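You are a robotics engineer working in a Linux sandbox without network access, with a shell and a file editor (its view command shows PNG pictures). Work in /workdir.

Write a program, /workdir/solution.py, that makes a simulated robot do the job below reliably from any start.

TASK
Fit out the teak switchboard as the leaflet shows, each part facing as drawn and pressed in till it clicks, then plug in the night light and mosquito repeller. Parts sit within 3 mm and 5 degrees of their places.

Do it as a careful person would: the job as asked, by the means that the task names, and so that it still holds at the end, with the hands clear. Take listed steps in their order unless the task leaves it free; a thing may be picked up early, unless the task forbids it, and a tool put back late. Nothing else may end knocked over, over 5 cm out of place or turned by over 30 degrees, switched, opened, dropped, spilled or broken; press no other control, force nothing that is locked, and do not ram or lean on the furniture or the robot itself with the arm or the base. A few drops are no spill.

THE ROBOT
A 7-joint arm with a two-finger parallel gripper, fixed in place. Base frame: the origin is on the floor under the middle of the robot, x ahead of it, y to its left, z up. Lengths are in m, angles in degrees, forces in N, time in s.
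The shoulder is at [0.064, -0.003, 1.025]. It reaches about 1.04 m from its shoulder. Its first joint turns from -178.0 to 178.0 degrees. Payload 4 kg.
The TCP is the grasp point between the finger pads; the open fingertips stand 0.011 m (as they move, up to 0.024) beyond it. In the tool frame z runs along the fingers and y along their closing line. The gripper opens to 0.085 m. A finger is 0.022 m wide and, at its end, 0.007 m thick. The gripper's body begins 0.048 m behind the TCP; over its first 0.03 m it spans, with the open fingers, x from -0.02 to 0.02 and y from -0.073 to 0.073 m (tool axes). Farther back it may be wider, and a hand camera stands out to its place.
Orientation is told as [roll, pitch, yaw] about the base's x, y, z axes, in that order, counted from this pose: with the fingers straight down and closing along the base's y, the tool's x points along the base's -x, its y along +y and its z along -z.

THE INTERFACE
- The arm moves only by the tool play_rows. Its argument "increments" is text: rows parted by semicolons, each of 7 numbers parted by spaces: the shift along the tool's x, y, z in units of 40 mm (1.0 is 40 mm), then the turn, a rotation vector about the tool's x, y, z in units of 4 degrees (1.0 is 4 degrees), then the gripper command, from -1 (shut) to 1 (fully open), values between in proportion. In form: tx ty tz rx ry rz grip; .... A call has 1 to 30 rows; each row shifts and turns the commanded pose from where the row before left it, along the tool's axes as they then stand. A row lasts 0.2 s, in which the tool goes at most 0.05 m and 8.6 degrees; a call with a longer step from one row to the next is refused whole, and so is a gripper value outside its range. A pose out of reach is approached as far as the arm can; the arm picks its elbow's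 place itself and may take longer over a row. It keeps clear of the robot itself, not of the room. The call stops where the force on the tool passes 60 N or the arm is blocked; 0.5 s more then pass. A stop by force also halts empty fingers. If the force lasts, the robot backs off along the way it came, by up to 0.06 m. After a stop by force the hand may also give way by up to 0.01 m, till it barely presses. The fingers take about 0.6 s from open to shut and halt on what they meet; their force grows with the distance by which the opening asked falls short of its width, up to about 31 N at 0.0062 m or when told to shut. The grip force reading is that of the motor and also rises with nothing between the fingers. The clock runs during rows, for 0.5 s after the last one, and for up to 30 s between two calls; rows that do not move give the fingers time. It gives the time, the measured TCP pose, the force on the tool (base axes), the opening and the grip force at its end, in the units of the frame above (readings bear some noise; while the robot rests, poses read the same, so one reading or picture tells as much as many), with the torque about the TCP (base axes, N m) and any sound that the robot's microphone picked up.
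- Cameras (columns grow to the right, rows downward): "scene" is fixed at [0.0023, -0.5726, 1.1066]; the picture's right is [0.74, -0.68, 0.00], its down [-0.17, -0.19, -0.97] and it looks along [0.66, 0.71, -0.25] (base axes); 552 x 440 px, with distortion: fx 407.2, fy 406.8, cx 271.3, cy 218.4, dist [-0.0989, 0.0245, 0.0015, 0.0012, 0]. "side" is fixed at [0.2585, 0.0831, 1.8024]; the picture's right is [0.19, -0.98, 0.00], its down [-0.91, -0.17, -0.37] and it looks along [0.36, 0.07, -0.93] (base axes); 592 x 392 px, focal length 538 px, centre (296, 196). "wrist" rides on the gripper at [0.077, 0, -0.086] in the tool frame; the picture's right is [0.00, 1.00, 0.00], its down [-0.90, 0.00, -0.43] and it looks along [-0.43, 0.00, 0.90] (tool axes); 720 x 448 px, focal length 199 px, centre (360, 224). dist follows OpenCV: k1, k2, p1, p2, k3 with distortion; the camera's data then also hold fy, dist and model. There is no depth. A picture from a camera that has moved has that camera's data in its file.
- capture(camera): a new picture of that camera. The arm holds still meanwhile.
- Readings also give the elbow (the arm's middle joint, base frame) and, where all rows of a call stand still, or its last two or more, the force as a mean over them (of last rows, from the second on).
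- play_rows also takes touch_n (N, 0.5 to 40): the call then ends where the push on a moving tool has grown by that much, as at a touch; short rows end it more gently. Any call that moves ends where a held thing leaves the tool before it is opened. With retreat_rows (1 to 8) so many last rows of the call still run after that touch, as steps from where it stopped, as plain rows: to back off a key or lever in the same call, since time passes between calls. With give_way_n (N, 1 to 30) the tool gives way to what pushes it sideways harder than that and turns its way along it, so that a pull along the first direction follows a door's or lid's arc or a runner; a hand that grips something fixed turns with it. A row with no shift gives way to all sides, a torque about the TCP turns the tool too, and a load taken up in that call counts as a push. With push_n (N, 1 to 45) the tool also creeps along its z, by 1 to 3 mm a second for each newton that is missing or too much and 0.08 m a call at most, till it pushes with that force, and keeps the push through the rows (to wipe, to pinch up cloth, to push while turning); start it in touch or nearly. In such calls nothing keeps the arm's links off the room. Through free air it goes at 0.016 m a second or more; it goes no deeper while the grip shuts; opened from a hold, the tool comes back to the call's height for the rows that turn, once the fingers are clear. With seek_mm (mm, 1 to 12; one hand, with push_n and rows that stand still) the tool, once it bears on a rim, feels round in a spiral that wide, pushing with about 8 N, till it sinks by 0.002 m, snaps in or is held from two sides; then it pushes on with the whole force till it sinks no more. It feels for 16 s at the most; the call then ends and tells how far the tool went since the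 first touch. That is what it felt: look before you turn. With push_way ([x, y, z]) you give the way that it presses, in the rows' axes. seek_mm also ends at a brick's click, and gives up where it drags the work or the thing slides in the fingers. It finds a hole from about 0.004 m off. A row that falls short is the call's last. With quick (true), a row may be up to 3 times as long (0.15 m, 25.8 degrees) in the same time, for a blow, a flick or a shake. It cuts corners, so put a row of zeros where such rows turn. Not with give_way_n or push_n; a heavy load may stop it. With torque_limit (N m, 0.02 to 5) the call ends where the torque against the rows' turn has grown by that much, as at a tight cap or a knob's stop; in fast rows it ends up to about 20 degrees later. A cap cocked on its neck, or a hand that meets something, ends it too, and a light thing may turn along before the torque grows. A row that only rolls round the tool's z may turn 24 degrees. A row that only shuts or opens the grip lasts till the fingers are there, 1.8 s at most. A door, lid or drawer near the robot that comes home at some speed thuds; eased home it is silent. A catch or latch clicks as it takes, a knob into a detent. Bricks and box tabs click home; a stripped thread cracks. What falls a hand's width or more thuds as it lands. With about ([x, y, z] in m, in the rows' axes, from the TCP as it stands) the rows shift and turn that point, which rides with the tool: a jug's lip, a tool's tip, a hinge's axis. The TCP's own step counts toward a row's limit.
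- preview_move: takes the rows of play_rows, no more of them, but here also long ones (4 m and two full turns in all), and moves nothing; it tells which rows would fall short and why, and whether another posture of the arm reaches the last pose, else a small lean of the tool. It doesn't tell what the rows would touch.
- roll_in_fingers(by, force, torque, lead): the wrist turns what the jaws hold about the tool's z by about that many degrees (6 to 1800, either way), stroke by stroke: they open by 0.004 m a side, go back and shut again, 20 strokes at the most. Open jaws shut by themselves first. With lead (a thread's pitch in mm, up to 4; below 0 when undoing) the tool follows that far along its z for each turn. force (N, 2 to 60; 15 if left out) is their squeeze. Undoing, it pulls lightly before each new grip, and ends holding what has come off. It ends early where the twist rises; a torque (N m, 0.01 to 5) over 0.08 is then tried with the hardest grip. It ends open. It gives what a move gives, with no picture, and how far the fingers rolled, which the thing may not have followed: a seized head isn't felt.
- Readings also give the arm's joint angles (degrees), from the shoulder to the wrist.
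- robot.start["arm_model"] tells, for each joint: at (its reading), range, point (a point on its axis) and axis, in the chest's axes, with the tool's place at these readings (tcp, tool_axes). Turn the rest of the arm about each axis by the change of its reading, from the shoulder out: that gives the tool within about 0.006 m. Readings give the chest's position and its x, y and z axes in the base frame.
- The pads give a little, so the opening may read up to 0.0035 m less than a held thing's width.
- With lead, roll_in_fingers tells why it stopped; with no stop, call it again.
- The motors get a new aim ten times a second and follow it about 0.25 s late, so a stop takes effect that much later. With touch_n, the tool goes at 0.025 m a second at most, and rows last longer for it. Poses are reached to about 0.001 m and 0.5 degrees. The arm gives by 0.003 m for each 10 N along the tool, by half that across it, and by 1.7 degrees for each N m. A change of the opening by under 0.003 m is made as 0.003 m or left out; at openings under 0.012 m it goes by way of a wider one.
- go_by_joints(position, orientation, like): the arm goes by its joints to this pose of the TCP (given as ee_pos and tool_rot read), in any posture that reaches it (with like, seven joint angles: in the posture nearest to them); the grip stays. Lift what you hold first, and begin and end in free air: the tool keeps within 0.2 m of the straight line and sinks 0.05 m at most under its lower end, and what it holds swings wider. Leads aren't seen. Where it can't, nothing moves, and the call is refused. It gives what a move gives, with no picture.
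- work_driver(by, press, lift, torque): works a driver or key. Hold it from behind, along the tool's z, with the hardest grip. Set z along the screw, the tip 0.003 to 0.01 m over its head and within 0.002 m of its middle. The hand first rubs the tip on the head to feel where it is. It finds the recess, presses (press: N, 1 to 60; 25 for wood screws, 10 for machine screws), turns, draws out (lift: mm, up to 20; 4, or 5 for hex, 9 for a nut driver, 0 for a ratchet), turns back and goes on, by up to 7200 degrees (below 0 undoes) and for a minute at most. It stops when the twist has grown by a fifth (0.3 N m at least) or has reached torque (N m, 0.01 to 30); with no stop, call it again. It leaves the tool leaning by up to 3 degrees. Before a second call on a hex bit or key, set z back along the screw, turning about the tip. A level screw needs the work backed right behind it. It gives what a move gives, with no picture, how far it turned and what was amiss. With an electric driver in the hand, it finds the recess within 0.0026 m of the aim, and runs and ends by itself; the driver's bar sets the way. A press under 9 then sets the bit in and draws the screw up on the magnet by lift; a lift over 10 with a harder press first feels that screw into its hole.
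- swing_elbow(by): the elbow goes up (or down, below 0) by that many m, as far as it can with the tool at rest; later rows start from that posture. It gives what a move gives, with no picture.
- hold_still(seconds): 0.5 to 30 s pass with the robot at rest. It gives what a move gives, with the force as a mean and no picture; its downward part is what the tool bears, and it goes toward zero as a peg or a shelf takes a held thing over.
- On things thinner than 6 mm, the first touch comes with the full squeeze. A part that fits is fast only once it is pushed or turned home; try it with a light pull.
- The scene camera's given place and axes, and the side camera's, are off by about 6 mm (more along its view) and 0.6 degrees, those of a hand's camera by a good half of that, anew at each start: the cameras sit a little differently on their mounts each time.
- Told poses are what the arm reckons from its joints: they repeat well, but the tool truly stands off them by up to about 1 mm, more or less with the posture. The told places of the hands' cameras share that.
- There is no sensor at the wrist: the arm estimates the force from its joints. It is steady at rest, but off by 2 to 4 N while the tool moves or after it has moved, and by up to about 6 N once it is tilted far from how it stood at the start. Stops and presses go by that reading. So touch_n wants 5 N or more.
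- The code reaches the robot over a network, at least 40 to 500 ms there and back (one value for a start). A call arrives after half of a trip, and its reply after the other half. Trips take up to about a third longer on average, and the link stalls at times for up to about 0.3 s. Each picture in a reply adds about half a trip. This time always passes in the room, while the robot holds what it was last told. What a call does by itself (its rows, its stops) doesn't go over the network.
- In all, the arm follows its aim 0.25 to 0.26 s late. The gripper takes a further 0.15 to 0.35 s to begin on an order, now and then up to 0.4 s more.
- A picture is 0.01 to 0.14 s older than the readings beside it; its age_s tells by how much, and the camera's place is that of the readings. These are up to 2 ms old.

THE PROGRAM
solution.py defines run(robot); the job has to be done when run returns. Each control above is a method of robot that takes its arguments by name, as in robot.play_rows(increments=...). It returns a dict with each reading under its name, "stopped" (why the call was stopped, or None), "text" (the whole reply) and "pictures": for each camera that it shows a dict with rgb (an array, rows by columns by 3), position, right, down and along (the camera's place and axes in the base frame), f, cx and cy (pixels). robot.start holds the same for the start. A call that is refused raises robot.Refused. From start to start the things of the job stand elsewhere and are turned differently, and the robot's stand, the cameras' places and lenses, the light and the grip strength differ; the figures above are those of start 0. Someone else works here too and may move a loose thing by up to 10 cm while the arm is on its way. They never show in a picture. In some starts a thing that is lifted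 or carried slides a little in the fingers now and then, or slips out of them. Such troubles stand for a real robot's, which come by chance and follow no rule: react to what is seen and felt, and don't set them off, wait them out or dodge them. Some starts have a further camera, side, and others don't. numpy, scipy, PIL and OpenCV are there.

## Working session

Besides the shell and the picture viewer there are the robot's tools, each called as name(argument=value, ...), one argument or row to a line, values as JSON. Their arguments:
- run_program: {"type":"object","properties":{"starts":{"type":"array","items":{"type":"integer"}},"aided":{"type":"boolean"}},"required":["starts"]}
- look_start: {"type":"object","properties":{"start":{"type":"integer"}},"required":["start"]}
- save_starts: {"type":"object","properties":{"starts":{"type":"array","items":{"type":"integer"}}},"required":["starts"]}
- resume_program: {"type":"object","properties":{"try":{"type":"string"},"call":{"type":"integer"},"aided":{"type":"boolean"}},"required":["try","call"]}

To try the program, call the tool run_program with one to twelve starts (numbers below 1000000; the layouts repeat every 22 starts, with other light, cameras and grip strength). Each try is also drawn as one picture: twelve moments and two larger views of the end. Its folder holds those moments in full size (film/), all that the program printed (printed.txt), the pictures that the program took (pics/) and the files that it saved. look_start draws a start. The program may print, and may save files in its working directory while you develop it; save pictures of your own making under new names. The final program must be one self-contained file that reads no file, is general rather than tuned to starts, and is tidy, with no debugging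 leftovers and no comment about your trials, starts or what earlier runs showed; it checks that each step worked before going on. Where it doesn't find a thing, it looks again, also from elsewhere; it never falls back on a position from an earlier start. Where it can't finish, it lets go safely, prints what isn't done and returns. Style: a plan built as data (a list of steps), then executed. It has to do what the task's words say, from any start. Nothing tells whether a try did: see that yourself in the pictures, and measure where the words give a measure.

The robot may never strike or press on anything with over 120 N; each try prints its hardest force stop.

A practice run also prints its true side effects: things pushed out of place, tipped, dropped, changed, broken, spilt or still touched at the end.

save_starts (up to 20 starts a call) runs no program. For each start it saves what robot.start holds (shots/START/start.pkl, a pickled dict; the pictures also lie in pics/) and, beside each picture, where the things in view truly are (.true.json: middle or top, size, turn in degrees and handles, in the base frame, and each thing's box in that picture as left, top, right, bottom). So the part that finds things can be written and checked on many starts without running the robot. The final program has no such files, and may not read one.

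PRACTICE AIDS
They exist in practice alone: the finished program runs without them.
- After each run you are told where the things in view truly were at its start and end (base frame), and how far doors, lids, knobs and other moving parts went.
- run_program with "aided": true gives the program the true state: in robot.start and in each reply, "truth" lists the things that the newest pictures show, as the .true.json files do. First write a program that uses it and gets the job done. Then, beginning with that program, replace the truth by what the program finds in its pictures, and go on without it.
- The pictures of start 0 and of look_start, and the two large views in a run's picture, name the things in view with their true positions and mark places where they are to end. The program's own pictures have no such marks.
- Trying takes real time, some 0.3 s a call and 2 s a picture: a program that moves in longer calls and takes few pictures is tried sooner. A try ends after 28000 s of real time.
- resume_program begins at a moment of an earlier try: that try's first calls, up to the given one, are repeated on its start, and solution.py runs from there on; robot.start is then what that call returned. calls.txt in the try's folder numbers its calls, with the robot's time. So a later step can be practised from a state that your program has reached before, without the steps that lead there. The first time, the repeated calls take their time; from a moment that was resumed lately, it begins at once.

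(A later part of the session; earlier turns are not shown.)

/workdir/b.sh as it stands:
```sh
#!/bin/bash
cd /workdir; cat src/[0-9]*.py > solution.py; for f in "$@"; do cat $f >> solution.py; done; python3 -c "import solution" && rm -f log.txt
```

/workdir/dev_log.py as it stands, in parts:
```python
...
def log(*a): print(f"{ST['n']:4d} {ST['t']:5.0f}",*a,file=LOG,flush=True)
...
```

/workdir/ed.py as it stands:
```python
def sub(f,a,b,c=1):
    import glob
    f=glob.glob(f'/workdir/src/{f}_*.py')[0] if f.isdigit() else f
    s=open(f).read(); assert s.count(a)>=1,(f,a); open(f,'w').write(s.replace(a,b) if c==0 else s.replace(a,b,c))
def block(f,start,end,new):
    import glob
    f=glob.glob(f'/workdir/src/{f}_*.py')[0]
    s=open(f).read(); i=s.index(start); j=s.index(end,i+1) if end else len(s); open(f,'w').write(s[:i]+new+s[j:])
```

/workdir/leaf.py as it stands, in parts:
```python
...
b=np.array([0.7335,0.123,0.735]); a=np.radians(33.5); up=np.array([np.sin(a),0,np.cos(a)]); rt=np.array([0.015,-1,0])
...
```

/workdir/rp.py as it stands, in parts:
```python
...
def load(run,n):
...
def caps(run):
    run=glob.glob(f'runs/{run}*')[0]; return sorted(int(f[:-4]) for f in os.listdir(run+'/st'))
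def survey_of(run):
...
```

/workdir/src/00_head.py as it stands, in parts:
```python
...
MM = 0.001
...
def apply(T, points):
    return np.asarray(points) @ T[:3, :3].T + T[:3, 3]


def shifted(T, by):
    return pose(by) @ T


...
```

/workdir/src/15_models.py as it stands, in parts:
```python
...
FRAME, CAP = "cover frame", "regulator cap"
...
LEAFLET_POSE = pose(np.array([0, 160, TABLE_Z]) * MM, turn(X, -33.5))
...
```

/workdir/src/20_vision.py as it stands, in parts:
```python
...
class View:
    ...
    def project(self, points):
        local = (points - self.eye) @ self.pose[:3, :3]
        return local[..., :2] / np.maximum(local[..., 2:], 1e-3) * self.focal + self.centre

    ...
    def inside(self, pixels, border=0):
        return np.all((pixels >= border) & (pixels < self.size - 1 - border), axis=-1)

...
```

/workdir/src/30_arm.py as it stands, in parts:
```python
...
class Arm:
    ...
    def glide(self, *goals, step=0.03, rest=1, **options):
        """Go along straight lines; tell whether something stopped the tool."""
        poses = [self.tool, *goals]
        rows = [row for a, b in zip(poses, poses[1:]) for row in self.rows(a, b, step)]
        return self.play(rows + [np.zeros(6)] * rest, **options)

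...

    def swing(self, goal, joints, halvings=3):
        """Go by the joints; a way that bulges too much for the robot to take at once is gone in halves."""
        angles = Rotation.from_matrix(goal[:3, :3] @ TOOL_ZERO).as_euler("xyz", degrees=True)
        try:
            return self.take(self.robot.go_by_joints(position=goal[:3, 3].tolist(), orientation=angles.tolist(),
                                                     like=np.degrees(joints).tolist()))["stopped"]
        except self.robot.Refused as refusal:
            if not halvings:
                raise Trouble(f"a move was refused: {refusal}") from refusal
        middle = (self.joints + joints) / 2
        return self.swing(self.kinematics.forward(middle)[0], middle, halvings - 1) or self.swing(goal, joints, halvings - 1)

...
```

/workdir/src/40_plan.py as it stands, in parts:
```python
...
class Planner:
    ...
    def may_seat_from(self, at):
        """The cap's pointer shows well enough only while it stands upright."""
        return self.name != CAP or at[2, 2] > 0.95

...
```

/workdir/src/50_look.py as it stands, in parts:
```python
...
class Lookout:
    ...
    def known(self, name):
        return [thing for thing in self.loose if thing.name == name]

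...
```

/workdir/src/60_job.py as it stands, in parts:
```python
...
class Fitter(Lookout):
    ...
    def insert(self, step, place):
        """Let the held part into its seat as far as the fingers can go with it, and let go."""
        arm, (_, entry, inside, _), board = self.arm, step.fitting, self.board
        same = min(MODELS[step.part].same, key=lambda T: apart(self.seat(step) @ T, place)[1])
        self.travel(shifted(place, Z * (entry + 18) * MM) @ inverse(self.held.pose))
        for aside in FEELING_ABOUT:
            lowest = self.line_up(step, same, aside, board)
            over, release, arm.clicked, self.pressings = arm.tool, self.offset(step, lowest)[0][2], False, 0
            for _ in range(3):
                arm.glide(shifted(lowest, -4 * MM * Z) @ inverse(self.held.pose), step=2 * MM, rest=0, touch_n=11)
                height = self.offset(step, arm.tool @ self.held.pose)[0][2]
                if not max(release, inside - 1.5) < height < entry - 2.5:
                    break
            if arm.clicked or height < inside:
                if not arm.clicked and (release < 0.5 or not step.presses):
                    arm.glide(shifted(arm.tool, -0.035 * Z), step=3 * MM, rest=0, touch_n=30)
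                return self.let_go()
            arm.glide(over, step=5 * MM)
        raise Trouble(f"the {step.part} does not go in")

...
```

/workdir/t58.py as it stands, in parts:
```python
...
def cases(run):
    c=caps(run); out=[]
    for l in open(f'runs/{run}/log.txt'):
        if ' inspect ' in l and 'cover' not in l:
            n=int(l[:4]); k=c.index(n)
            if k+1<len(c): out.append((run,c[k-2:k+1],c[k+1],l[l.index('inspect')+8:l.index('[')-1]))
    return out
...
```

View /workdir/runs/028_start203/film.png

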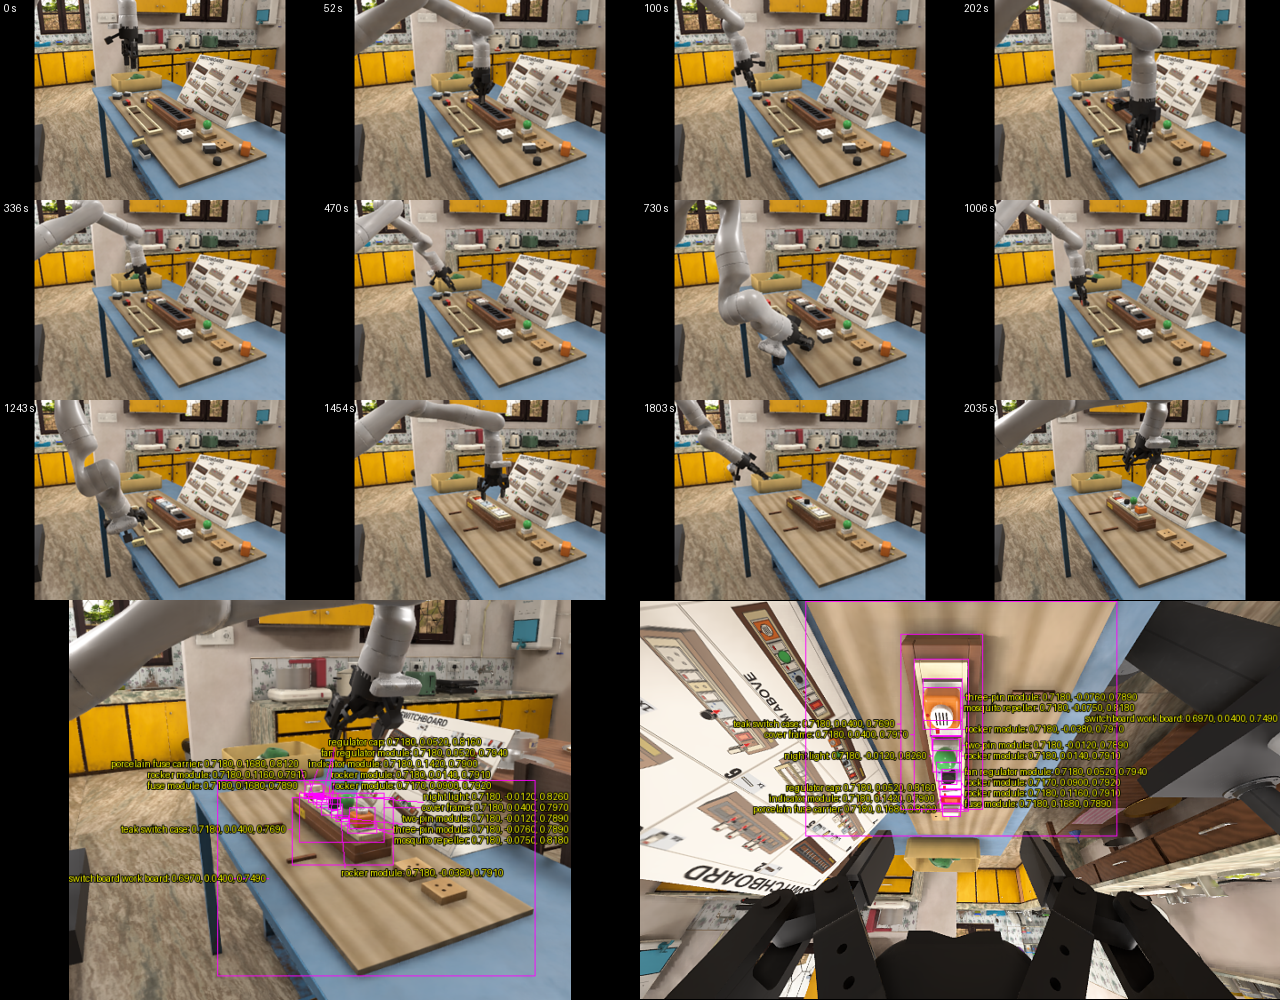

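```bash
cd /workdir && export OMP_NUM_THREADS=1 OPENBLAS_NUM_THREADS=1; cat leaf.py | head -30; cat > t71.py <<'EOF'
from rp import *
run='028_start203'
L,S,_=survey_of(run)
# leaflet rectified from best views
B=L.bench@LEAFLET_POSE
u,w=np.meshgrid(np.arange(-250,250,0.4),np.arange(330,0,-0.4))
best=None
ims=[]
for v in S:
    P=apply(B,np.c_[u.ravel(),0*u.ravel()+20,w.ravel()]*MM); px=v.project(P); ins=v.inside(px)
    ims.append((ins.mean()/np.linalg.norm(v.eye-apply(B,[0,0,0.15])),cv2.remap(v.rgb,px.reshape(*u.shape,2).astype(np.float32),None,cv2.INTER_CUBIC)))
ims.sort(key=lambda p:-p[0])
Image.fromarray(np.clip(ims[0][1],0,255).astype(np.uint8)).save('v/a.png')
# cap crops
n=[int(l[:4]) for l in open(f'runs/{run}/log.txt') if 'inspect regulator' in l][0]; c=caps(run); i=c.index(n); out=[]
for m in c[i-2:i+3]:
    l,v=load(run,m); cap=l.known(CAP); 
    p=cap[0].middle if cap else apply(v.tool@l.held.pose,l.held.model.middle)
    x,y=v.project(p[None])[0]; im=cv2.getRectSubPix(np.asarray(v.rgb,np.float32),(80,80),(float(x),float(y)))
    out.append(cv2.resize((255*(im/255).clip(0,1)**0.5).astype(np.uint8),None,fx=3,fy=3,interpolation=cv2.INTER_CUBIC))
Image.fromarray(np.hstack(out)).save('v/b.png')
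EOF
python3 t71.py
```

```text
import pickle,numpy as np,cv2,sys
S={n:p for n,p,r in pickle.load(open('runs/005_start2/shots.pkl','rb'))}
b=np.array([0.7335,0.123,0.735]); a=np.radians(33.5); up=np.array([np.sin(a),0,np.cos(a)]); rt=np.array([0.015,-1,0])
def warp(p,u0,u1,h0,h1,res=0.00022):
    U,H=np.meshgrid(np.arange(u0,u1,res),np.arange(h1,h0,-res))
    P=b+U[...,None]*rt+H[...,None]*up-p['position']
    z=P@p['along']
    return cv2.remap(p['rgb'],(P@p['right']/z*p['f']+p['cx']).astype('f'),(P@p['down']/z*p['f']+p['cy']).astype('f'),cv2.INTER_CUBIC)
rows=[]
for j,(h0,h1) in enumerate([(0.19,0.29),(0.10,0.2),(0.005,0.105)]):
    r=[]
    for i,u in enumerate([-0.135,0,0.135]):
        r.append(warp(S[f'p{j}{i if j%2==0 else 2-i}'],u-0.07,u+0.07,h0,h1)[:450,:630])
    rows.append(np.hstack(r))
cv2.imwrite('v/a.png',np.vstack(rows)[...,::-1])
```

View /workdir/v/a.png

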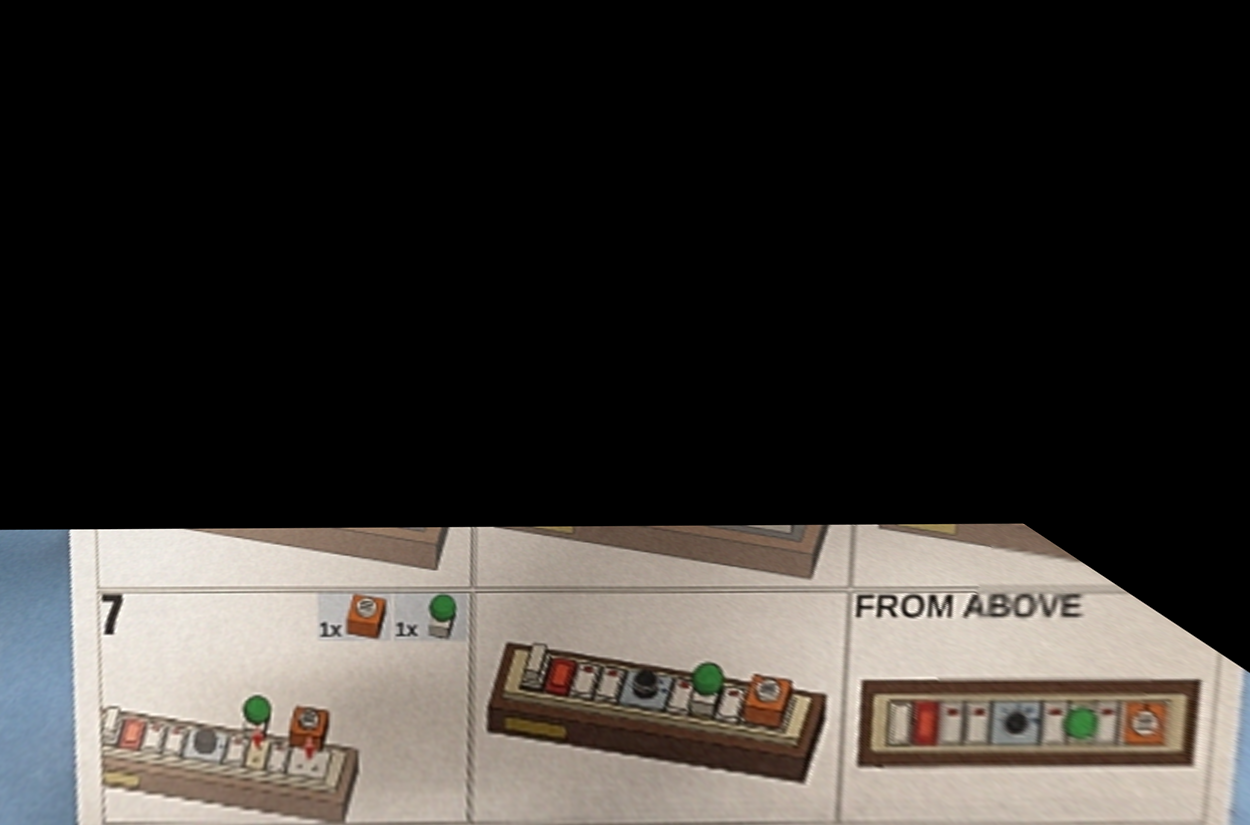

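View /workdir/v/b.png

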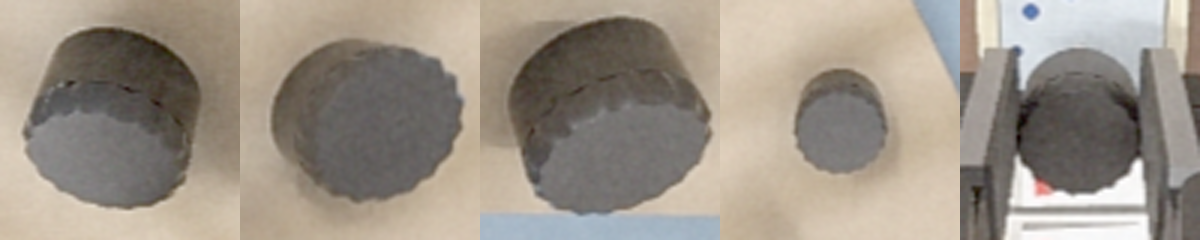

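```bash
cd /workdir && export OMP_NUM_THREADS=1 OPENBLAS_NUM_THREADS=1; cat > an2.py <<'EOF'
"brief per-try digest for unaided runs"
import re,sys,glob,collections
for d in sorted(sum((glob.glob(f'runs/{a}*') for a in sys.argv[1:]),[])):
    L=open(d+'/log.txt').read().split('\n'); out=[]; moves=0; feel=0; t=0; snaps=0; ev=[]
    for l in L:
        w=l[11:].strip()
        if w.startswith('plan'): moves+=1
        if w.startswith('touch'): t+=1
        if w.startswith('held'): feel+=1
        if w.startswith('heard'): snaps+=w.count('snap'); 
        if w.startswith('heard') and w!='heard snap': ev.append(f'{l[:4]}:{w}')
        if w.startswith(('TROUBLE','REFUSED','STOP')): ev.append(f'{l[:4]}:{w[:8]}'+(w[8:60] if w[0]!='S' else w[32:70]))
        if w.startswith('survey'): ev.append('SURVEY')
        if w.startswith('FITTED'): out.append(f'{moves}/{feel}/{t}'); moves=feel=t=0
    print(d[5:],'snaps',snaps,'fitted',len(out),' '.join(out),L[-2][11:]); 
    for e in ev: print('      ',e)
EOF
python3 an2.py 028; cat > /tmp/e.py <<'EOF'
from ed import *
sub('40','''"""The cap's pointer shows well enough only while it stands upright."""''','''"""The cap shows too little in the hand to be lined up unless it was taken upright."""''')
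sub('60','''arm.glide(shifted(arm.tool, -0.035 * Z), step=3 * MM, rest=0, touch_n=30)''','''arm.glide(shifted(arm.tool, -0.035 * Z), step=2 * MM, rest=0, touch_n=30)''')
EOF
python3 /tmp/e.py
```

```text
028_start200 snaps 14 fitted 14 1/4/2 2/3/1 2/3/0 2/3/0 2/5/0 2/4/1 1/4/0 2/4/1 1/2/1 1/4/0 1/2/0 2/5/1 2/5/0 2/3/0 END real 2171 cpu 354 pics 175
028_start201 snaps 14 fitted 14 1/4/2 1/2/1 1/2/1 2/5/1 1/2/1 1/2/1 1/3/0 2/4/0 1/2/0 1/4/1 1/2/1 2/3/1 2/3/0 2/5/0 END real 1834 cpu 307 pics 169
         95:STOP pla the held thing left the tool; the com
        163:STOP pla the held thing left the tool; the com
        517:TROUBLE the fuse carrier is not where it was
       SURVEY
028_start202 snaps 14 fitted 14 2/4/2 2/4/1 1/4/1 2/3/1 1/4/1 2/5/0 1/2/0 1/2/1 1/2/0 1/3/0 1/2/0 2/4/1 1/2/0 1/2/1 END real 2028 cpu 307 pics 152
        158:REFUSED go_by_joints it found no way there; nothing moved
        159:REFUSED go_by_joints it found no way there; nothing moved
        591:REFUSED go_by_joints it found no way there; nothing moved
        592:REFUSED go_by_joints it found no way there; nothing moved
028_start203 snaps 14 fitted 14 2/3/2 2/3/1 2/3/1 3/5/0 2/3/0 2/4/1 1/3/1 2/3/0 1/2/0 1/2/0 1/2/0 3/7/1 1/3/0 1/5/0 END real 2255 cpu 397 pics 177
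        177:STOP pla the held thing left the tool; the com
        418:REFUSED go_by_joints it found no way there; nothing moved
        419:REFUSED go_by_joints it found no way there; nothing moved
        420:REFUSED go_by_joints it found no way there; nothing moved
        661:REFUSED go_by_joints it found no way there; nothing moved
        662:REFUSED go_by_joints it found no way there; nothing moved
        670:TROUBLE the fuse carrier has shifted too far in the fingers
        672:REFUSED go_by_joints it found no way there; nothing moved
        674:REFUSED go_by_joints it found no way there; nothing moved
        702:REFUSED go_by_joints it found no way there; nothing moved
        703:REFUSED go_by_joints it found no way there; nothing moved
        777:REFUSED go_by_joints it found no way there; nothing moved
        778:REFUSED go_by_joints it found no way there; nothing moved
        779:REFUSED go_by_joints it found no way there; nothing moved
        782:REFUSED go_by_joints it found no way there; nothing moved
028_start204 snaps 14 fitted 14 2/3/2 2/3/1 1/4/1 1/3/0 1/2/1 2/3/1 1/2/0 2/3/1 2/3/0 1/6/0 1/2/1 2/3/1 2/3/0 1/3/0 END real 2085 cpu 318 pics 160
        595:REFUSED go_by_joints it found no way there; nothing moved
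        596:REFUSED go_by_joints it found no way there; nothing moved
028_start205 snaps 14 fitted 14 1/2/2 1/2/1 2/4/1 1/4/1 1/4/1 2/3/1 1/2/1 1/2/1 1/2/1 1/4/0 2/3/0 1/2/1 1/2/0 2/4/0 END real 1761 cpu 268 pics 145
         73:REFUSED go_by_joints it found no way there; nothing moved
         74:REFUSED go_by_joints it found no way there; nothing moved
         76:REFUSED go_by_joints it found no way there; nothing moved
        113:REFUSED go_by_joints it found no way there; nothing moved
        114:REFUSED go_by_joints it found no way there; nothing moved
        115:REFUSED go_by_joints it found no way there; nothing moved
        563:REFUSED go_by_joints it found no way there; nothing moved
        564:REFUSED go_by_joints it found no way there; nothing moved
028_start206 snaps 14 fitted 14 2/3/2 2/4/1 2/3/1 1/3/0 2/3/1 2/5/0 1/2/1 1/4/0 1/2/1 1/2/0 1/2/0 1/2/1 1/3/0 3/4/0 END real 2003 cpu 366 pics 176
         59:TROUBLE the three-pin socket is not where it was
       SURVEY
        630:REFUSED go_by_joints it found no way there; nothing moved
028_start207 snaps 14 fitted 14 1/4/2 2/3/1 1/2/0 1/2/0 2/3/1 2/3/1 1/3/0 1/2/1 1/3/0 1/2/0 1/2/0 2/7/1 1/4/0 1/2/0 END real 1716 cpu 267 pics 147
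         87:STOP pla the held thing left the tool; the com
        462:STOP pla the force on the tool passed its limi
        618:REFUSED go_by_joints it found no way there; nothing moved
        619:REFUSED go_by_joints it found no way there; nothing moved
```

```bash
cd /workdir && for n in "41[6-9]\|42[0-6]" "77[5-9]\|78[0-8]" ; do grep "^ \($n\) " runs/028_start203/log.txt | cut -c1-200; echo; done; grep -E "^ (41[6-9]|42[0-4])|^(41[6-9]|42[0-4])" runs/028_start203/calls.txt | cut -c1-250; cat runs/02[2-8]*/log.txt | grep -c swing; cat runs/02[2-8]*/log.txt | grep TROUBLE | cut -c12- | sed 's/the [a-z -]* \(is not\|has\|slipped\|does\|may\)/X \1/' | sort | uniq -c | sort -rn
```

```text
 416  1060 picked 44.6 refit [-0.  -0.   0.  -0.  -0.1 -0. ] short [-0.2  0.   0.7]
 418  1062 REFUSED go_by_joints it found no way there; nothing moved
 419  1062 REFUSED go_by_joints it found no way there; nothing moved
 420  1062 REFUSED go_by_joints it found no way there; nothing moved
 421  1064   swing [ 41.  34.   2. 107. -82. -16.  36.] [ 41.  34.   2. 107. -82. -16.  36.]
 422  1066   swing [ 34.  38.   2.  98. -76.  -2.  20.] [ 33.  38.   0.  98. -75.  -3.  20.]
 423  1069   swing [ 21.  45.   1.  82. -64.  25. -11.] [ 20.  45.   1.  82. -64.  25. -11.]
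 424  1073   swing [ -6.  59.  -0.  48. -40.  81. -74.] [ -6.  59.   0.  48. -41.  81. -74.]
 426  1074     held d [-0.  -0.1  0.1] [-0.2  0.1 -0.2] true d [] sh 1.02 
 426  1074     board True [-0.6  0.1  0.3]

 775  1978 picked 42.1 refit [-0.   0.1  0.  -0.1  0.1  0.2] short [-0.1  0.  -1. ]
 777  1980 REFUSED go_by_joints it found no way there; nothing moved
 778  1980 REFUSED go_by_joints it found no way there; nothing moved
 779  1980 REFUSED go_by_joints it found no way there; nothing moved
 780  1982   swing [-16.  49.  -2.  68. -87. -16.  59.] [-16.  49.  -2.  68. -87. -16.  58.]
 781  1984   swing [-17.  51.  -2.  61. -79.   2.  40.] [-17.  51.  -2.  61. -85.   1.  46.]
 782  1984 REFUSED go_by_joints it found no way there; nothing moved
 783  1986   swing [-18.  53.  -2.  55. -74.  19.  24.] [-18.  52.  -2.  55. -73.  18.  23.]
 784  1988   swing [-18.  54.  -1.  48. -62.  36.   1.] [-18.  54.   0.  48. -63.  37.   2.]
 785  1994   swing [-21.  61.   0.  22. -29. 106. -75.] [-20.  61.   3.  23. -31. 106. -74.]
 787  1996     held d [-0.2 -0.  -0.1] [-0.5  0.2 -0.2] true d [] sh 0.94 
 787  1996     board True [-0.8  0.9  0. ]

416 1060.5 s play_rows
417 1062.0 s play_rows
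418 1064.3 s go_by_joints
419 1066.2 s go_by_joints
420 1068.6 s go_by_joints
421 1072.8 s go_by_joints
422 1074.3 s play_rows
423 1074.6 s capture
424 1078.7 s play_rows
181
     14 TROUBLE there is no room to take the rocker
     13 TROUBLE the fuse carrier is nowhere to be seen
      9 TROUBLE X is not where it was
      4 TROUBLE X may not be home
      4 TROUBLE X has shifted too far in the fingers
      2 TROUBLE the fingers met something on their way to the fuse module
      1 TROUBLE the rocker could not be fitted
      1 TROUBLE the regulator cap could not be fitted
      1 TROUBLE the fuse carrier could not be fitted
      1 TROUBLE the fingers met something on their way to the indicator
      1 TROUBLE X slipped out of the fingers
```

```bash
cd /workdir && export OMP_NUM_THREADS=1 OPENBLAS_NUM_THREADS=1; sed -i 's/halvings=3/halvings=5/' src/30_arm.py; ./b.sh dev_log.py
```

```text
(no output)
```

run_program(
  starts=[208,209,210,211,212,213,214,215],
  aided=false,
)

```text
start 208: the program ran to its end; ended at 1523 s after 668 calls; force stops 0; side effects: none; picture: runs/029_start208/film.png
truly, at the start (base frame, m): rocker module middle [0.469, 0.473, 0.758], turned 150.0 degrees; rocker module middle [0.554, 0.443, 0.758], turned -152.0 degrees; rocker module middle [0.397, -0.034, 0.754], turned -177.0 degrees; rocker module middle [0.482, -0.31, 0.758], turned 37.0 degrees; fuse module middle [0.558, 0.381, 0.758], turned -82.0 degrees; indicator module middle [0.507, 0.321, 0.758], turned 79.0 degrees; fan regulator module middle [0.597, 0.303, 0.77], turned -93.0 degrees; two-pin module middle [0.447, -0.175, 0.758], turned 59.0 degrees; three-pin module middle [0.519, -0.152, 0.765], turned -94.0 degrees; cover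 frame middle [0.487, 0.09, 0.761], turned -90.0 degrees; porcelain fuse carrier middle [0.618, 0.437, 0.758], turned -110.0 degrees; regulator cap middle [0.558, -0.321, 0.756], turned 110.0 degrees; night light middle [0.659, -0.155, 0.782], turned -90.0 degrees; mosquito repeller middle [0.739, -0.258, 0.767], turned 54.0 degrees; teak switch case middle [0.617, 0.09, 0.769], turned -90.0 degrees; switchboard work board middle [0.597, 0.09, 0.749], turned -90.0 degrees
truly, at the end (base frame, m): rocker module middle [0.617, 0.064, 0.791], turned -89.0 degrees; rocker module middle [0.617, 0.14, 0.791], turned -90.0 degrees; rocker module middle [0.618, 0.012, 0.791], turned -90.0 degrees; rocker module middle [0.618, 0.166, 0.791], turned -90.0 degrees; fuse module middle [0.618, 0.218, 0.789], turned 90.0 degrees; indicator module middle [0.618, 0.192, 0.79], turned -90.0 degrees; fan regulator module middle [0.618, 0.102, 0.794], turned -90.0 degrees; two-pin module middle [0.618, 0.038, 0.789], turned -90.0 degrees; three-pin module middle [0.618, -0.026, 0.789], turned -90.0 degrees; cover frame middle [0.618, 0.09, 0.797], turned 90.0 degrees; porcelain fuse carrier middle [0.618, 0.218, 0.812], turned -90.0 degrees; regulator cap middle [0.618, 0.102, 0.816], turned 57.0 degrees; night light middle [0.618, 0.038, 0.826], turned 90.0 degrees; mosquito repeller middle [0.618, -0.026, 0.818], turned -90.0 degrees; teak switch case middle [0.618, 0.09, 0.769], turned -90.0 degrees; switchboard work board middle [0.597, 0.09, 0.749], turned -90.0 degrees

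start 209: the program ran to its end; ended at 1663 s after 697 calls; force stops 0; side effects: none; picture: runs/029_start209/film.png
truly, at the start (base frame, m): rocker module middle [0.501, 0.53, 0.758], turned -79.0 degrees; rocker module middle [0.581, 0.391, 0.758], turned -148.0 degrees; rocker module middle [0.477, -0.135, 0.767], turned -90.0 degrees; rocker module middle [0.412, 0.117, 0.754], turned -166.0 degrees; fuse module middle [0.726, 0.177, 0.758], turned -64.0 degrees; indicator module middle [0.477, 0.355, 0.766], turned -90.0 degrees; fan regulator module middle [0.486, 0.465, 0.77], turned -90.0 degrees; two-pin module middle [0.477, -0.075, 0.765], turned -90.0 degrees; three-pin module middle [0.549, -0.11, 0.765], turned 80.0 degrees; cover frame middle [0.487, 0.14, 0.761], turned -90.0 degrees; porcelain fuse carrier middle [0.625, 0.545, 0.758], turned 44.0 degrees; regulator cap middle [0.482, -0.26, 0.756], turned -177.0 degrees; night light middle [0.659, -0.105, 0.782], turned -90.0 degrees; mosquito repeller middle [0.622, -0.337, 0.756], turned -91.0 degrees
truly, at the end (base frame, m): rocker module middle [0.618, 0.216, 0.791], turned -90.0 degrees; rocker module middle [0.618, 0.19, 0.791], turned -89.0 degrees; rocker module middle [0.618, 0.062, 0.791], turned -90.0 degrees; rocker module middle [0.617, 0.114, 0.792], turned -90.0 degrees; fuse module middle [0.618, 0.268, 0.789], turned -89.0 degrees; indicator module middle [0.618, 0.242, 0.79], turned -90.0 degrees; fan regulator module middle [0.618, 0.152, 0.794], turned -90.0 degrees; two-pin module middle [0.618, 0.088, 0.789], turned 90.0 degrees; three-pin module middle [0.618, 0.024, 0.789], turned -90.0 degrees; cover frame middle [0.618, 0.14, 0.797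], turned 90.0 degrees; porcelain fuse carrier middle [0.618, 0.268, 0.812], turned -89.0 degrees; regulator cap middle [0.618, 0.152, 0.816], turned 118.0 degrees; night light middle [0.618, 0.088, 0.826], turned 90.0 degrees; mosquito repeller middle [0.618, 0.024, 0.818], turned -90.0 degrees; teak switch case middle [0.618, 0.14, 0.769], turned -90.0 degrees; switchboard work board middle [0.597, 0.14, 0.749], turned -90.0 degrees
regulator cap: the regulator cap is not where it was

start 210: the program ran to its end; ended at 1878 s after 726 calls; force stops 0; side effects: none; picture: runs/029_start210/film.png
truly, at the start (base frame, m): rocker module middle [0.577, 0.365, 0.767], turned -90.0 degrees; rocker module middle [0.694, 0.389, 0.758], turned 128.0 degrees; rocker module middle [0.577, -0.185, 0.767], turned -90.0 degrees; rocker module middle [0.519, -0.016, 0.756], turned -169.0 degrees; fuse module middle [0.649, 0.326, 0.758], turned 8.0 degrees; indicator module middle [0.577, 0.305, 0.766], turned -90.0 degrees; fan regulator module middle [0.664, 0.461, 0.77], turned -178.0 degrees; two-pin module middle [0.598, -0.119, 0.758], turned 132.0 degrees; three-pin module middle [0.693, -0.146, 0.765], turned -106.0 degrees; cover frame middle [0.587, 0.09, 0.761], turned -90.0 degrees; porcelain fuse carrier middle [0.717, 0.314, 0.758], turned -151.0 degrees; regulator cap middle [0.606, -0.374, 0.748], turned -176.0 degrees; night light middle [0.513, -0.075, 0.755], turned 180.0 degrees; mosquito repeller middle [0.731, -0.33, 0.767], turned -154.0 degrees; teak switch case middle [0.717, 0.09, 0.769], turned -90.0 degrees
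truly, at the end (base frame, m): rocker module middle [0.717, 0.064, 0.791], turned -90.0 degrees; rocker module middle [0.717, 0.14, 0.791], turned -90.0 degrees; rocker module middle [0.717, 0.012, 0.791], turned -90.0 degrees; rocker module middle [0.717, 0.166, 0.791], turned -90.0 degrees; fuse module middle [0.717, 0.218, 0.789], turned 90.0 degrees; indicator module middle [0.717, 0.192, 0.79], turned -90.0 degrees; fan regulator module middle [0.717, 0.102, 0.794], turned -90.0 degrees; two-pin module middle [0.717, 0.038, 0.789], turned -90.0 degrees; three-pin module middle [0.718, -0.026, 0.789], turned -90.0 degrees; cover frame middle [0.717, 0.09, 0.797], turned 90.0 degrees; porcelain fuse carrier middle [0.718, 0.218, 0.812], turned -90.0 degrees; regulator cap middle [0.717, 0.102, 0.816], turned -91.0 degrees; night light middle [0.718, 0.038, 0.826], turned 90.0 degrees; mosquito repeller middle [0.718, -0.026, 0.818], turned -90.0 degrees; teak switch case middle [0.717, 0.09, 0.769], turned -90.0 degrees; switchboard work board middle [0.697, 0.09, 0.749], turned -90.0 degrees

start 211: the program ran to its end; ended at 1596 s after 646 calls; force stops 0; side effects: none; picture: runs/029_start211/film.png
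truly, at the start (base frame, m): rocker module middle [0.527, 0.315, 0.767], turned -90.0 degrees; rocker module middle [0.641, 0.399, 0.758], turned 84.0 degrees; rocker module middle [0.546, -0.204, 0.758], turned 43.0 degrees; rocker module middle [0.464, -0.279, 0.754], turned 180.0 degrees; fuse module middle [0.588, 0.262, 0.758], turned -160.0 degrees; indicator module middle [0.527, 0.255, 0.766], turned -90.0 degrees; fan regulator module middle [0.542, 0.37, 0.77], turned -161.0 degrees; two-pin module middle [0.462, -0.083, 0.753], turned 170.0 degrees; three-pin module middle [0.617, -0.195, 0.765], turned -90.0 degrees; cover frame middle [0.537, 0.04, 0.761], turned -90.0 degrees; porcelain fuse carrier middle [0.662, 0.339, 0.758], turned -51.0 degrees; regulator cap middle [0.623, -0.348, 0.756], turned -46.0 degrees; night light middle [0.466, -0.217, 0.756], turned 180.0 degrees; mosquito repeller middle [0.699, -0.373, 0.767], turned -46.0 degrees; teak switch case middle [0.667, 0.04, 0.769], turned -90.0 degrees; switchboard work board middle [0.647, 0.04, 0.749], turned -90.0 degrees
truly, at the end (base frame, m): rocker module middle [0.668, -0.038, 0.791], turned -90.0 degrees; rocker module middle [0.667, 0.09, 0.791], turned -90.0 degrees; rocker module middle [0.668, 0.116, 0.791], turned -90.0 degrees; rocker module middle [0.668, 0.014, 0.791], turned -90.0 degrees; fuse module middle [0.668, 0.168, 0.789], turned -91.0 degrees; indicator module middle [0.668, 0.142, 0.79], turned -90.0 degrees; fan regulator module middle [0.668, 0.052, 0.794], turned -90.0 degrees; two-pin module middle [0.668, -0.012, 0.789], turned 90.0 degrees; three-pin module middle [0.668, -0.076, 0.789], turned -90.0 degrees; cover frame middle [0.668, 0.04,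 0.797], turned 90.0 degrees; porcelain fuse carrier middle [0.668, 0.168, 0.812], turned -91.0 degrees; regulator cap middle [0.668, 0.052, 0.816], turned -109.0 degrees; night light middle [0.668, -0.012, 0.826], turned -90.0 degrees; mosquito repeller middle [0.668, -0.076, 0.818], turned -90.0 degrees; teak switch case middle [0.668, 0.04, 0.769], turned -90.0 degrees; switchboard work board middle [0.647, 0.04, 0.749], turned -90.0 degrees

start 212: the program ran to its end; ended at 1554 s after 674 calls; force stops 0; side effects: none; picture: runs/029_start212/film.png
truly, at the start (base frame, m): rocker module middle [0.476, 0.343, 0.758], turned -20.0 degrees; rocker module middle [0.567, 0.47, 0.767], turned 0.0 degrees; rocker module middle [0.429, -0.133, 0.758], turned 158.0 degrees; rocker module middle [0.463, -0.293, 0.758], turned 156.0 degrees; fuse module middle [0.532, 0.537, 0.758], turned 162.0 degrees; indicator module middle [0.74, 0.127, 0.758], turned 41.0 degrees; fan regulator module middle [0.475, 0.438, 0.77], turned -153.0 degrees; two-pin module middle [0.429, -0.073, 0.758], turned -94.0 degrees; three-pin module middle [0.567, -0.095, 0.765], turned -90.0 degrees; cover frame middle [0.487, 0.14, 0.761], turned -90.0 degrees; porcelain fuse carrier middle [0.626, 0.485, 0.758], turned 14.0 degrees; regulator cap middle [0.564, -0.263, 0.756], turned 21.0 degrees; night light middle [0.659, -0.105, 0.782], turned -90.0 degrees; mosquito repeller middle [0.743, -0.188, 0.767], turned -86.0 degrees; teak switch case middle [0.617, 0.14, 0.769], turned -90.0 degrees; switchboard work board middle [0.597, 0.14, 0.749], turned -90.0 degrees
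truly, at the end (base frame, m): rocker module middle [0.617, 0.216, 0.791], turned -91.0 degrees; rocker module middle [0.617, 0.062, 0.791], turned -90.0 degrees; rocker module middle [0.617, 0.114, 0.791], turned -90.0 degrees; rocker module middle [0.617, 0.19, 0.791], turned -90.0 degrees; fuse module middle [0.617, 0.268, 0.789], turned -90.0 degrees; indicator module middle [0.617, 0.242, 0.79], turned 91.0 degrees; fan regulator module middle [0.617, 0.152, 0.794], turned -90.0 degrees; two-pin module middle [0.617, 0.088, 0.789], turned 90.0 degrees; three-pin module middle [0.617, 0.024, 0.789], turned -90.0 degrees; cover frame middle [0.617, 0.14, 0.797], turned 90.0 degrees; porcelain fuse carrier middle [0.618, 0.268, 0.812], turned -90.0 degrees; regulator cap middle [0.617, 0.152, 0.816], turned -42.0 degrees; night light middle [0.618, 0.088, 0.826], turned 90.0 degrees; mosquito repeller middle [0.617, 0.024, 0.818], turned -90.0 degrees; teak switch case middle [0.617, 0.14, 0.769], turned -90.0 degrees; switchboard work board middle [0.597, 0.14, 0.749], turned -90.0 degrees

start 213: the program ran to its end; ended at 2296 s after 927 calls; force stops 0; side effects: none; picture: runs/029_start213/film.png
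truly, at the start (base frame, m): rocker module middle [0.46, 0.455, 0.758], turned 115.0 degrees; rocker module middle [0.567, 0.52, 0.767], turned 0.0 degrees; rocker module middle [0.665, 0.003, 0.758], turned -72.0 degrees; rocker module middle [0.529, -0.19, 0.758], turned -82.0 degrees; fuse module middle [0.58, 0.46, 0.758], turned 120.0 degrees; indicator module middle [0.506, 0.392, 0.758], turned -156.0 degrees; fan regulator module middle [0.509, 0.549, 0.77], turned -125.0 degrees; two-pin module middle [0.408, 0.002, 0.752], turned 180.0 degrees; three-pin module middle [0.508, -0.067, 0.765], turned -84.0 degrees; cover frame middle [0.487, 0.19, 0.761], turned -90.0 degrees; porcelain fuse carrier middle [0.745, 0.35, 0.758], turned -58.0 degrees; regulator cap middle [0.553, -0.243, 0.756], turned 108.0 degrees; night light middle [0.659, -0.055, 0.782], turned -90.0 degrees; mosquito repeller middle [0.708, -0.136, 0.767], turned -24.0 degrees; teak switch case middle [0.617, 0.19, 0.769], turned -90.0 degrees; switchboard work board middle [0.597, 0.19, 0.749], turned -90.0 degrees
truly, at the end (base frame, m): rocker module middle [0.618, 0.24, 0.791], turned -90.0 degrees; rocker module middle [0.618, 0.112, 0.791], turned -90.0 degrees; rocker module middle [0.617, 0.164, 0.791], turned -90.0 degrees; rocker module middle [0.618, 0.266, 0.791], turned -90.0 degrees; fuse module middle [0.617, 0.318, 0.789], turned -90.0 degrees; indicator module middle [0.618, 0.292, 0.79], turned -89.0 degrees; fan regulator module middle [0.618, 0.202, 0.794], turned -90.0 degrees; two-pin module middle [0.618, 0.139, 0.789], turned 90.0 degrees; three-pin module middle [0.618, 0.074, 0.789], turned -90.0 degrees; cover frame middle [0.618, 0.19, 0.797], turned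 90.0 degrees; porcelain fuse carrier middle [0.618, 0.318, 0.812], turned -90.0 degrees; regulator cap middle [0.618, 0.202, 0.816], turned 39.0 degrees; night light middle [0.618, 0.14, 0.826], turned 90.0 degrees; mosquito repeller middle [0.618, 0.074, 0.818], turned -90.0 degrees; teak switch case middle [0.618, 0.19, 0.769], turned -90.0 degrees; switchboard work board middle [0.597, 0.19, 0.749], turned -90.0 degrees
cover frame: the cover frame does not go in
mosquito repeller: the arm does not get where it is sent

start 214: the program ran to its end; ended at 1775 s after 596 calls; force stops 0; side effects: none; picture: runs/029_start214/film.png
truly, at the start (base frame, m): rocker module middle [0.5, 0.467, 0.758], turned -84.0 degrees; rocker module middle [0.484, 0.531, 0.758], turned 180.0 degrees; rocker module middle [0.455, -0.019, 0.758], turned 118.0 degrees; rocker module middle [0.484, -0.109, 0.758], turned -24.0 degrees; fuse module middle [0.663, 0.264, 0.758], turned 60.0 degrees; indicator module middle [0.427, 0.405, 0.766], turned -90.0 degrees; fan regulator module middle [0.427, 0.54, 0.77], turned -90.0 degrees; two-pin module middle [0.355, -0.051, 0.746], turned 176.0 degrees; three-pin module middle [0.36, 0.033, 0.76], turned -34.0 degrees; cover frame middle [0.437, 0.19, 0.761], turned -90.0 degrees; porcelain fuse carrier middle [0.566, 0.583, 0.758], turned 31.0 degrees; regulator cap middle [0.436, -0.127, 0.756], turned 159.0 degrees; night light middle [0.609, -0.055, 0.782], turned -90.0 degrees; mosquito repeller middle [0.583, -0.183, 0.773], turned 160.0 degrees; teak switch case middle [0.567, 0.19, 0.769], turned -90.0 degrees; switchboard work board middle [0.547, 0.19, 0.749], turned -90.0 degrees
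truly, at the end (base frame, m): rocker module middle [0.567, 0.266, 0.791], turned -90.0 degrees; rocker module middle [0.567, 0.112, 0.791], turned -90.0 degrees; rocker module middle [0.567, 0.164, 0.791], turned -90.0 degrees; rocker module middle [0.567, 0.24, 0.792], turned -90.0 degrees; fuse module middle [0.66, 0.257, 0.765], turned -108.0 degrees; indicator module middle [0.427, 0.405, 0.766], turned -90.0 degrees; fan regulator module middle [0.427, 0.54, 0.77], turned -90.0 degrees; two-pin module middle [0.355, -0.051, 0.746], turned 176.0 degrees; three-pin module middle [0.359, 0.033, 0.76], turned -34.0 degrees; cover frame middle [0.437, 0.19, 0.761], turned -90.0 degrees; porcelain fuse carrier middle [0.566, 0.583, 0.758], turned 31.0 degrees; regulator cap middle [0.436, -0.127, 0.756], turned 159.0 degrees; night light middle [0.609, -0.055, 0.782], turned -90.0 degrees; mosquito repeller middle [0.583, -0.183, 0.773], turned 160.0 degrees; teak switch case middle [0.567, 0.19, 0.769], turned -90.0 degrees; leaflet middle [0.832, 0.173, 0.868], turned -90.0 degrees
fuse module: the fuse module slipped out of the fingers
fuse module: there is no room to take the fuse module
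fuse module: there is no room to take the fuse module
fuse module: there is no room to take the fuse module
fuse module: there is no room to take the fuse module
fuse module: there is no room to take the fuse module
fuse module: there is no room to take the fuse module
fuse module: there is no room to take the fuse module
fuse module: there is no room to take the fuse module
fuse module: there is no room to take the fuse module
fuse module: there is no room to take the fuse module
fuse module: there is no room to take the fuse module
fuse module: there is no room to take the fuse module
fuse module: there is no room to take the fuse module
Stopped: the fuse module could not be fitted. Not done: fuse module, indicator, fan regulator, two-pin socket, three-pin socket, cover frame, regulator cap, fuse carrier, night light, mosquito repeller.

start 215: the program ran to its end; ended at 1675 s after 647 calls; force stops 0; side effects: none; picture: runs/029_start215/film.png
truly, at the start (base frame, m): rocker module middle [0.527, 0.315, 0.767], turned -90.0 degrees; rocker module middle [0.52, 0.239, 0.758], turned -137.0 degrees; rocker module middle [0.527, -0.235, 0.767], turned -90.0 degrees; rocker module middle [0.663, -0.362, 0.758], turned 68.0 degrees; fuse module middle [0.644, 0.292, 0.758], turned 94.0 degrees; indicator module middle [0.658, 0.433, 0.758], turned -114.0 degrees; fan regulator module middle [0.565, 0.405, 0.77], turned 150.0 degrees; two-pin module middle [0.462, -0.072, 0.753], turned 165.0 degrees; three-pin module middle [0.568, -0.176, 0.765], turned -110.0 degrees; cover frame middle [0.537, 0.04, 0.761], turned -90.0 degrees; porcelain fuse carrier middle [0.769, 0.229, 0.758], turned -88.0 degrees; regulator cap middle [0.494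, -0.35, 0.756], turned -93.0 degrees; night light middle [0.709, -0.205, 0.782], turned -90.0 degrees; mosquito repeller middle [0.66, -0.282, 0.767], turned 158.0 degrees; teak switch case middle [0.667, 0.04, 0.769], turned -90.0 degrees; switchboard work board middle [0.647, 0.04, 0.749], turned -90.0 degrees
truly, at the end (base frame, m): rocker module middle [0.667, -0.038, 0.791], turned -90.0 degrees; rocker module middle [0.667, 0.09, 0.791], turned -90.0 degrees; rocker module middle [0.667, 0.014, 0.791], turned -90.0 degrees; rocker module middle [0.667, 0.116, 0.791], turned -90.0 degrees; fuse module middle [0.667, 0.168, 0.789], turned 90.0 degrees; indicator module middle [0.667, 0.142, 0.79], turned -91.0 degrees; fan regulator module middle [0.667, 0.052, 0.794], turned -90.0 degrees; two-pin module middle [0.667, -0.012, 0.789], turned -90.0 degrees; three-pin module middle [0.667, -0.076, 0.789], turned -90.0 degrees; cover frame middle [0.667, 0.04, 0.797], turned 90.0 degrees; porcelain fuse carrier middle [0.668, 0.168, 0.812], turned -90.0 degrees; regulator cap middle [0.667, 0.052, 0.816], turned -143.0 degrees; night light middle [0.668, -0.012, 0.826], turned -90.0 degrees; mosquito repeller middle [0.668, -0.076, 0.818], turned -89.0 degrees; teak switch case middle [0.667, 0.04, 0.769], turned -90.0 degrees; switchboard work board middle [0.647, 0.04, 0.749], turned -90.0 degrees
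```

```bash
cd /workdir && export OMP_NUM_THREADS=1 OPENBLAS_NUM_THREADS=1; python3 an2.py 029 | grep -v REFUSED | uniq | cut -c1-200 | grep -v "no room" | awk '!(/SURVEY/&&p~/SURVEY/){print}{p=$0}'; grep -n -B8 -A14 "slipped" runs/029_start214/log.txt | cut -c1-200
```

```text
029_start208 snaps 14 fitted 14 1/6/2 2/3/1 1/3/1 2/3/1 2/4/0 1/3/1 1/2/0 1/3/1 1/3/0 1/2/0 1/2/0 2/3/1 1/2/0 2/3/0 END real 1700 cpu 276 pics 151
029_start209 snaps 14 fitted 14 2/5/2 2/3/1 1/3/1 1/4/0 2/4/1 1/3/0 1/2/0 1/3/0 1/3/0 1/4/0 2/2/0 2/5/1 1/3/0 2/4/0 END real 1898 cpu 302 pics 175
        482:TROUBLE the regulator cap is not where it was
       SURVEY
029_start210 snaps 14 fitted 14 1/2/2 2/3/1 1/2/0 1/2/0 2/3/0 1/2/0 1/4/0 2/3/0 1/4/0 1/2/0 3/4/0 2/5/1 2/3/0 1/10/0 END real 2007 cpu 337 pics 166
029_start211 snaps 14 fitted 14 1/4/2 1/6/1 1/2/1 1/3/0 2/3/1 1/2/0 1/2/0 2/3/1 1/2/0 1/2/1 1/2/0 2/3/1 2/3/0 2/3/0 END real 1796 cpu 296 pics 149
029_start212 snaps 14 fitted 14 1/2/2 2/5/0 1/4/1 1/3/1 2/8/1 2/4/0 1/2/0 1/2/1 1/2/0 1/4/0 1/2/0 2/5/1 1/3/0 2/3/1 END real 1782 cpu 297 pics 158
029_start213 snaps 14 fitted 14 2/3/1 1/7/1 2/4/1 1/2/1 2/3/0 2/3/1 1/3/1 1/5/1 1/2/0 2/28/0 1/2/1 2/3/1 1/4/0 3/31/0 END real 2380 cpu 442 pics 220
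        221:STOP pla the held thing left the tool; the com
        254:STOP pla the held thing left the tool; the com
        566:TROUBLE the cover frame does not go in
        889:TROUBLE the arm does not get where it is sent
029_start214 snaps 4 fitted 4 2/3/2 2/4/1 1/3/1 2/3/1 END real 2032 cpu 620 pics 173
        288:STOP pla the held thing left the tool; the com
        292:TROUBLE the fuse module slipped out of the fingers
       SURVEY
        595:TROUBLE the fuse module could not be fitted
029_start215 snaps 14 fitted 14 2/3/2 2/3/1 1/2/0 1/2/0 2/3/0 2/4/1 1/2/0 2/4/0 1/2/0 1/2/0 1/2/0 2/3/1 1/3/0 1/2/1 END real 1880 cpu 322 pics 150
84- 269   638 touch 0.7
85- 270   638     board True [0.5 0.1 0.1]
86- 270   638 FITTED rocker  real 847 cpu 149 pics 64
87- 282   664     lead inf share 0.78
88- 282   664 inspect fuse module [-75.  96. -33.] moved [1. 3.]  True
89- 282   664 plan 19.3 w 38 c 0.8 y [ 0. -1.  0.] 5 > 4 stage [401. -82. -33.] ptilt 86
90- 288   693   STOP play_rows stopped in row 6: the held thing left the tool; the commanded pose is now the measured one [1.9, 3.1, -1.6]
91- 288   693 picked 3.6 refit [ 0.2 -0.1  0.1 -0.1 -0.3  0.2] short [-0.6  0.   0.8]
92: 292   700 TROUBLE the fuse module slipped out of the fingers
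93- 319   750     board True [-0.3  0.   0. ]
94- 319   750 survey {'afresh': False} 10 10
95- 328   795     lead inf share 0.74
96- 328   795 inspect fuse module [-67.  93. -27.] moved [0.6 1.7]  True
97- 328   795 TROUBLE there is no room to take the fuse module
98- 340   854     lead inf share 0.73
99- 340   854 inspect fuse module [-67.  93. -27.] moved [0.2 0.3]  True
100- 340   854 TROUBLE there is no room to take the fuse module
101- 367   935     board True [-0.2 -0.2  0. ]
102- 367   935 survey {'afresh': True} 10 10
103- 379   994     lead inf share 0.68
104- 379   994 inspect fuse module [-67.  93. -27.] moved [0.6 0.7]  True
105- 379   994 TROUBLE there is no room to take the fuse module
106- 393  1052     lead inf share 0.77
```

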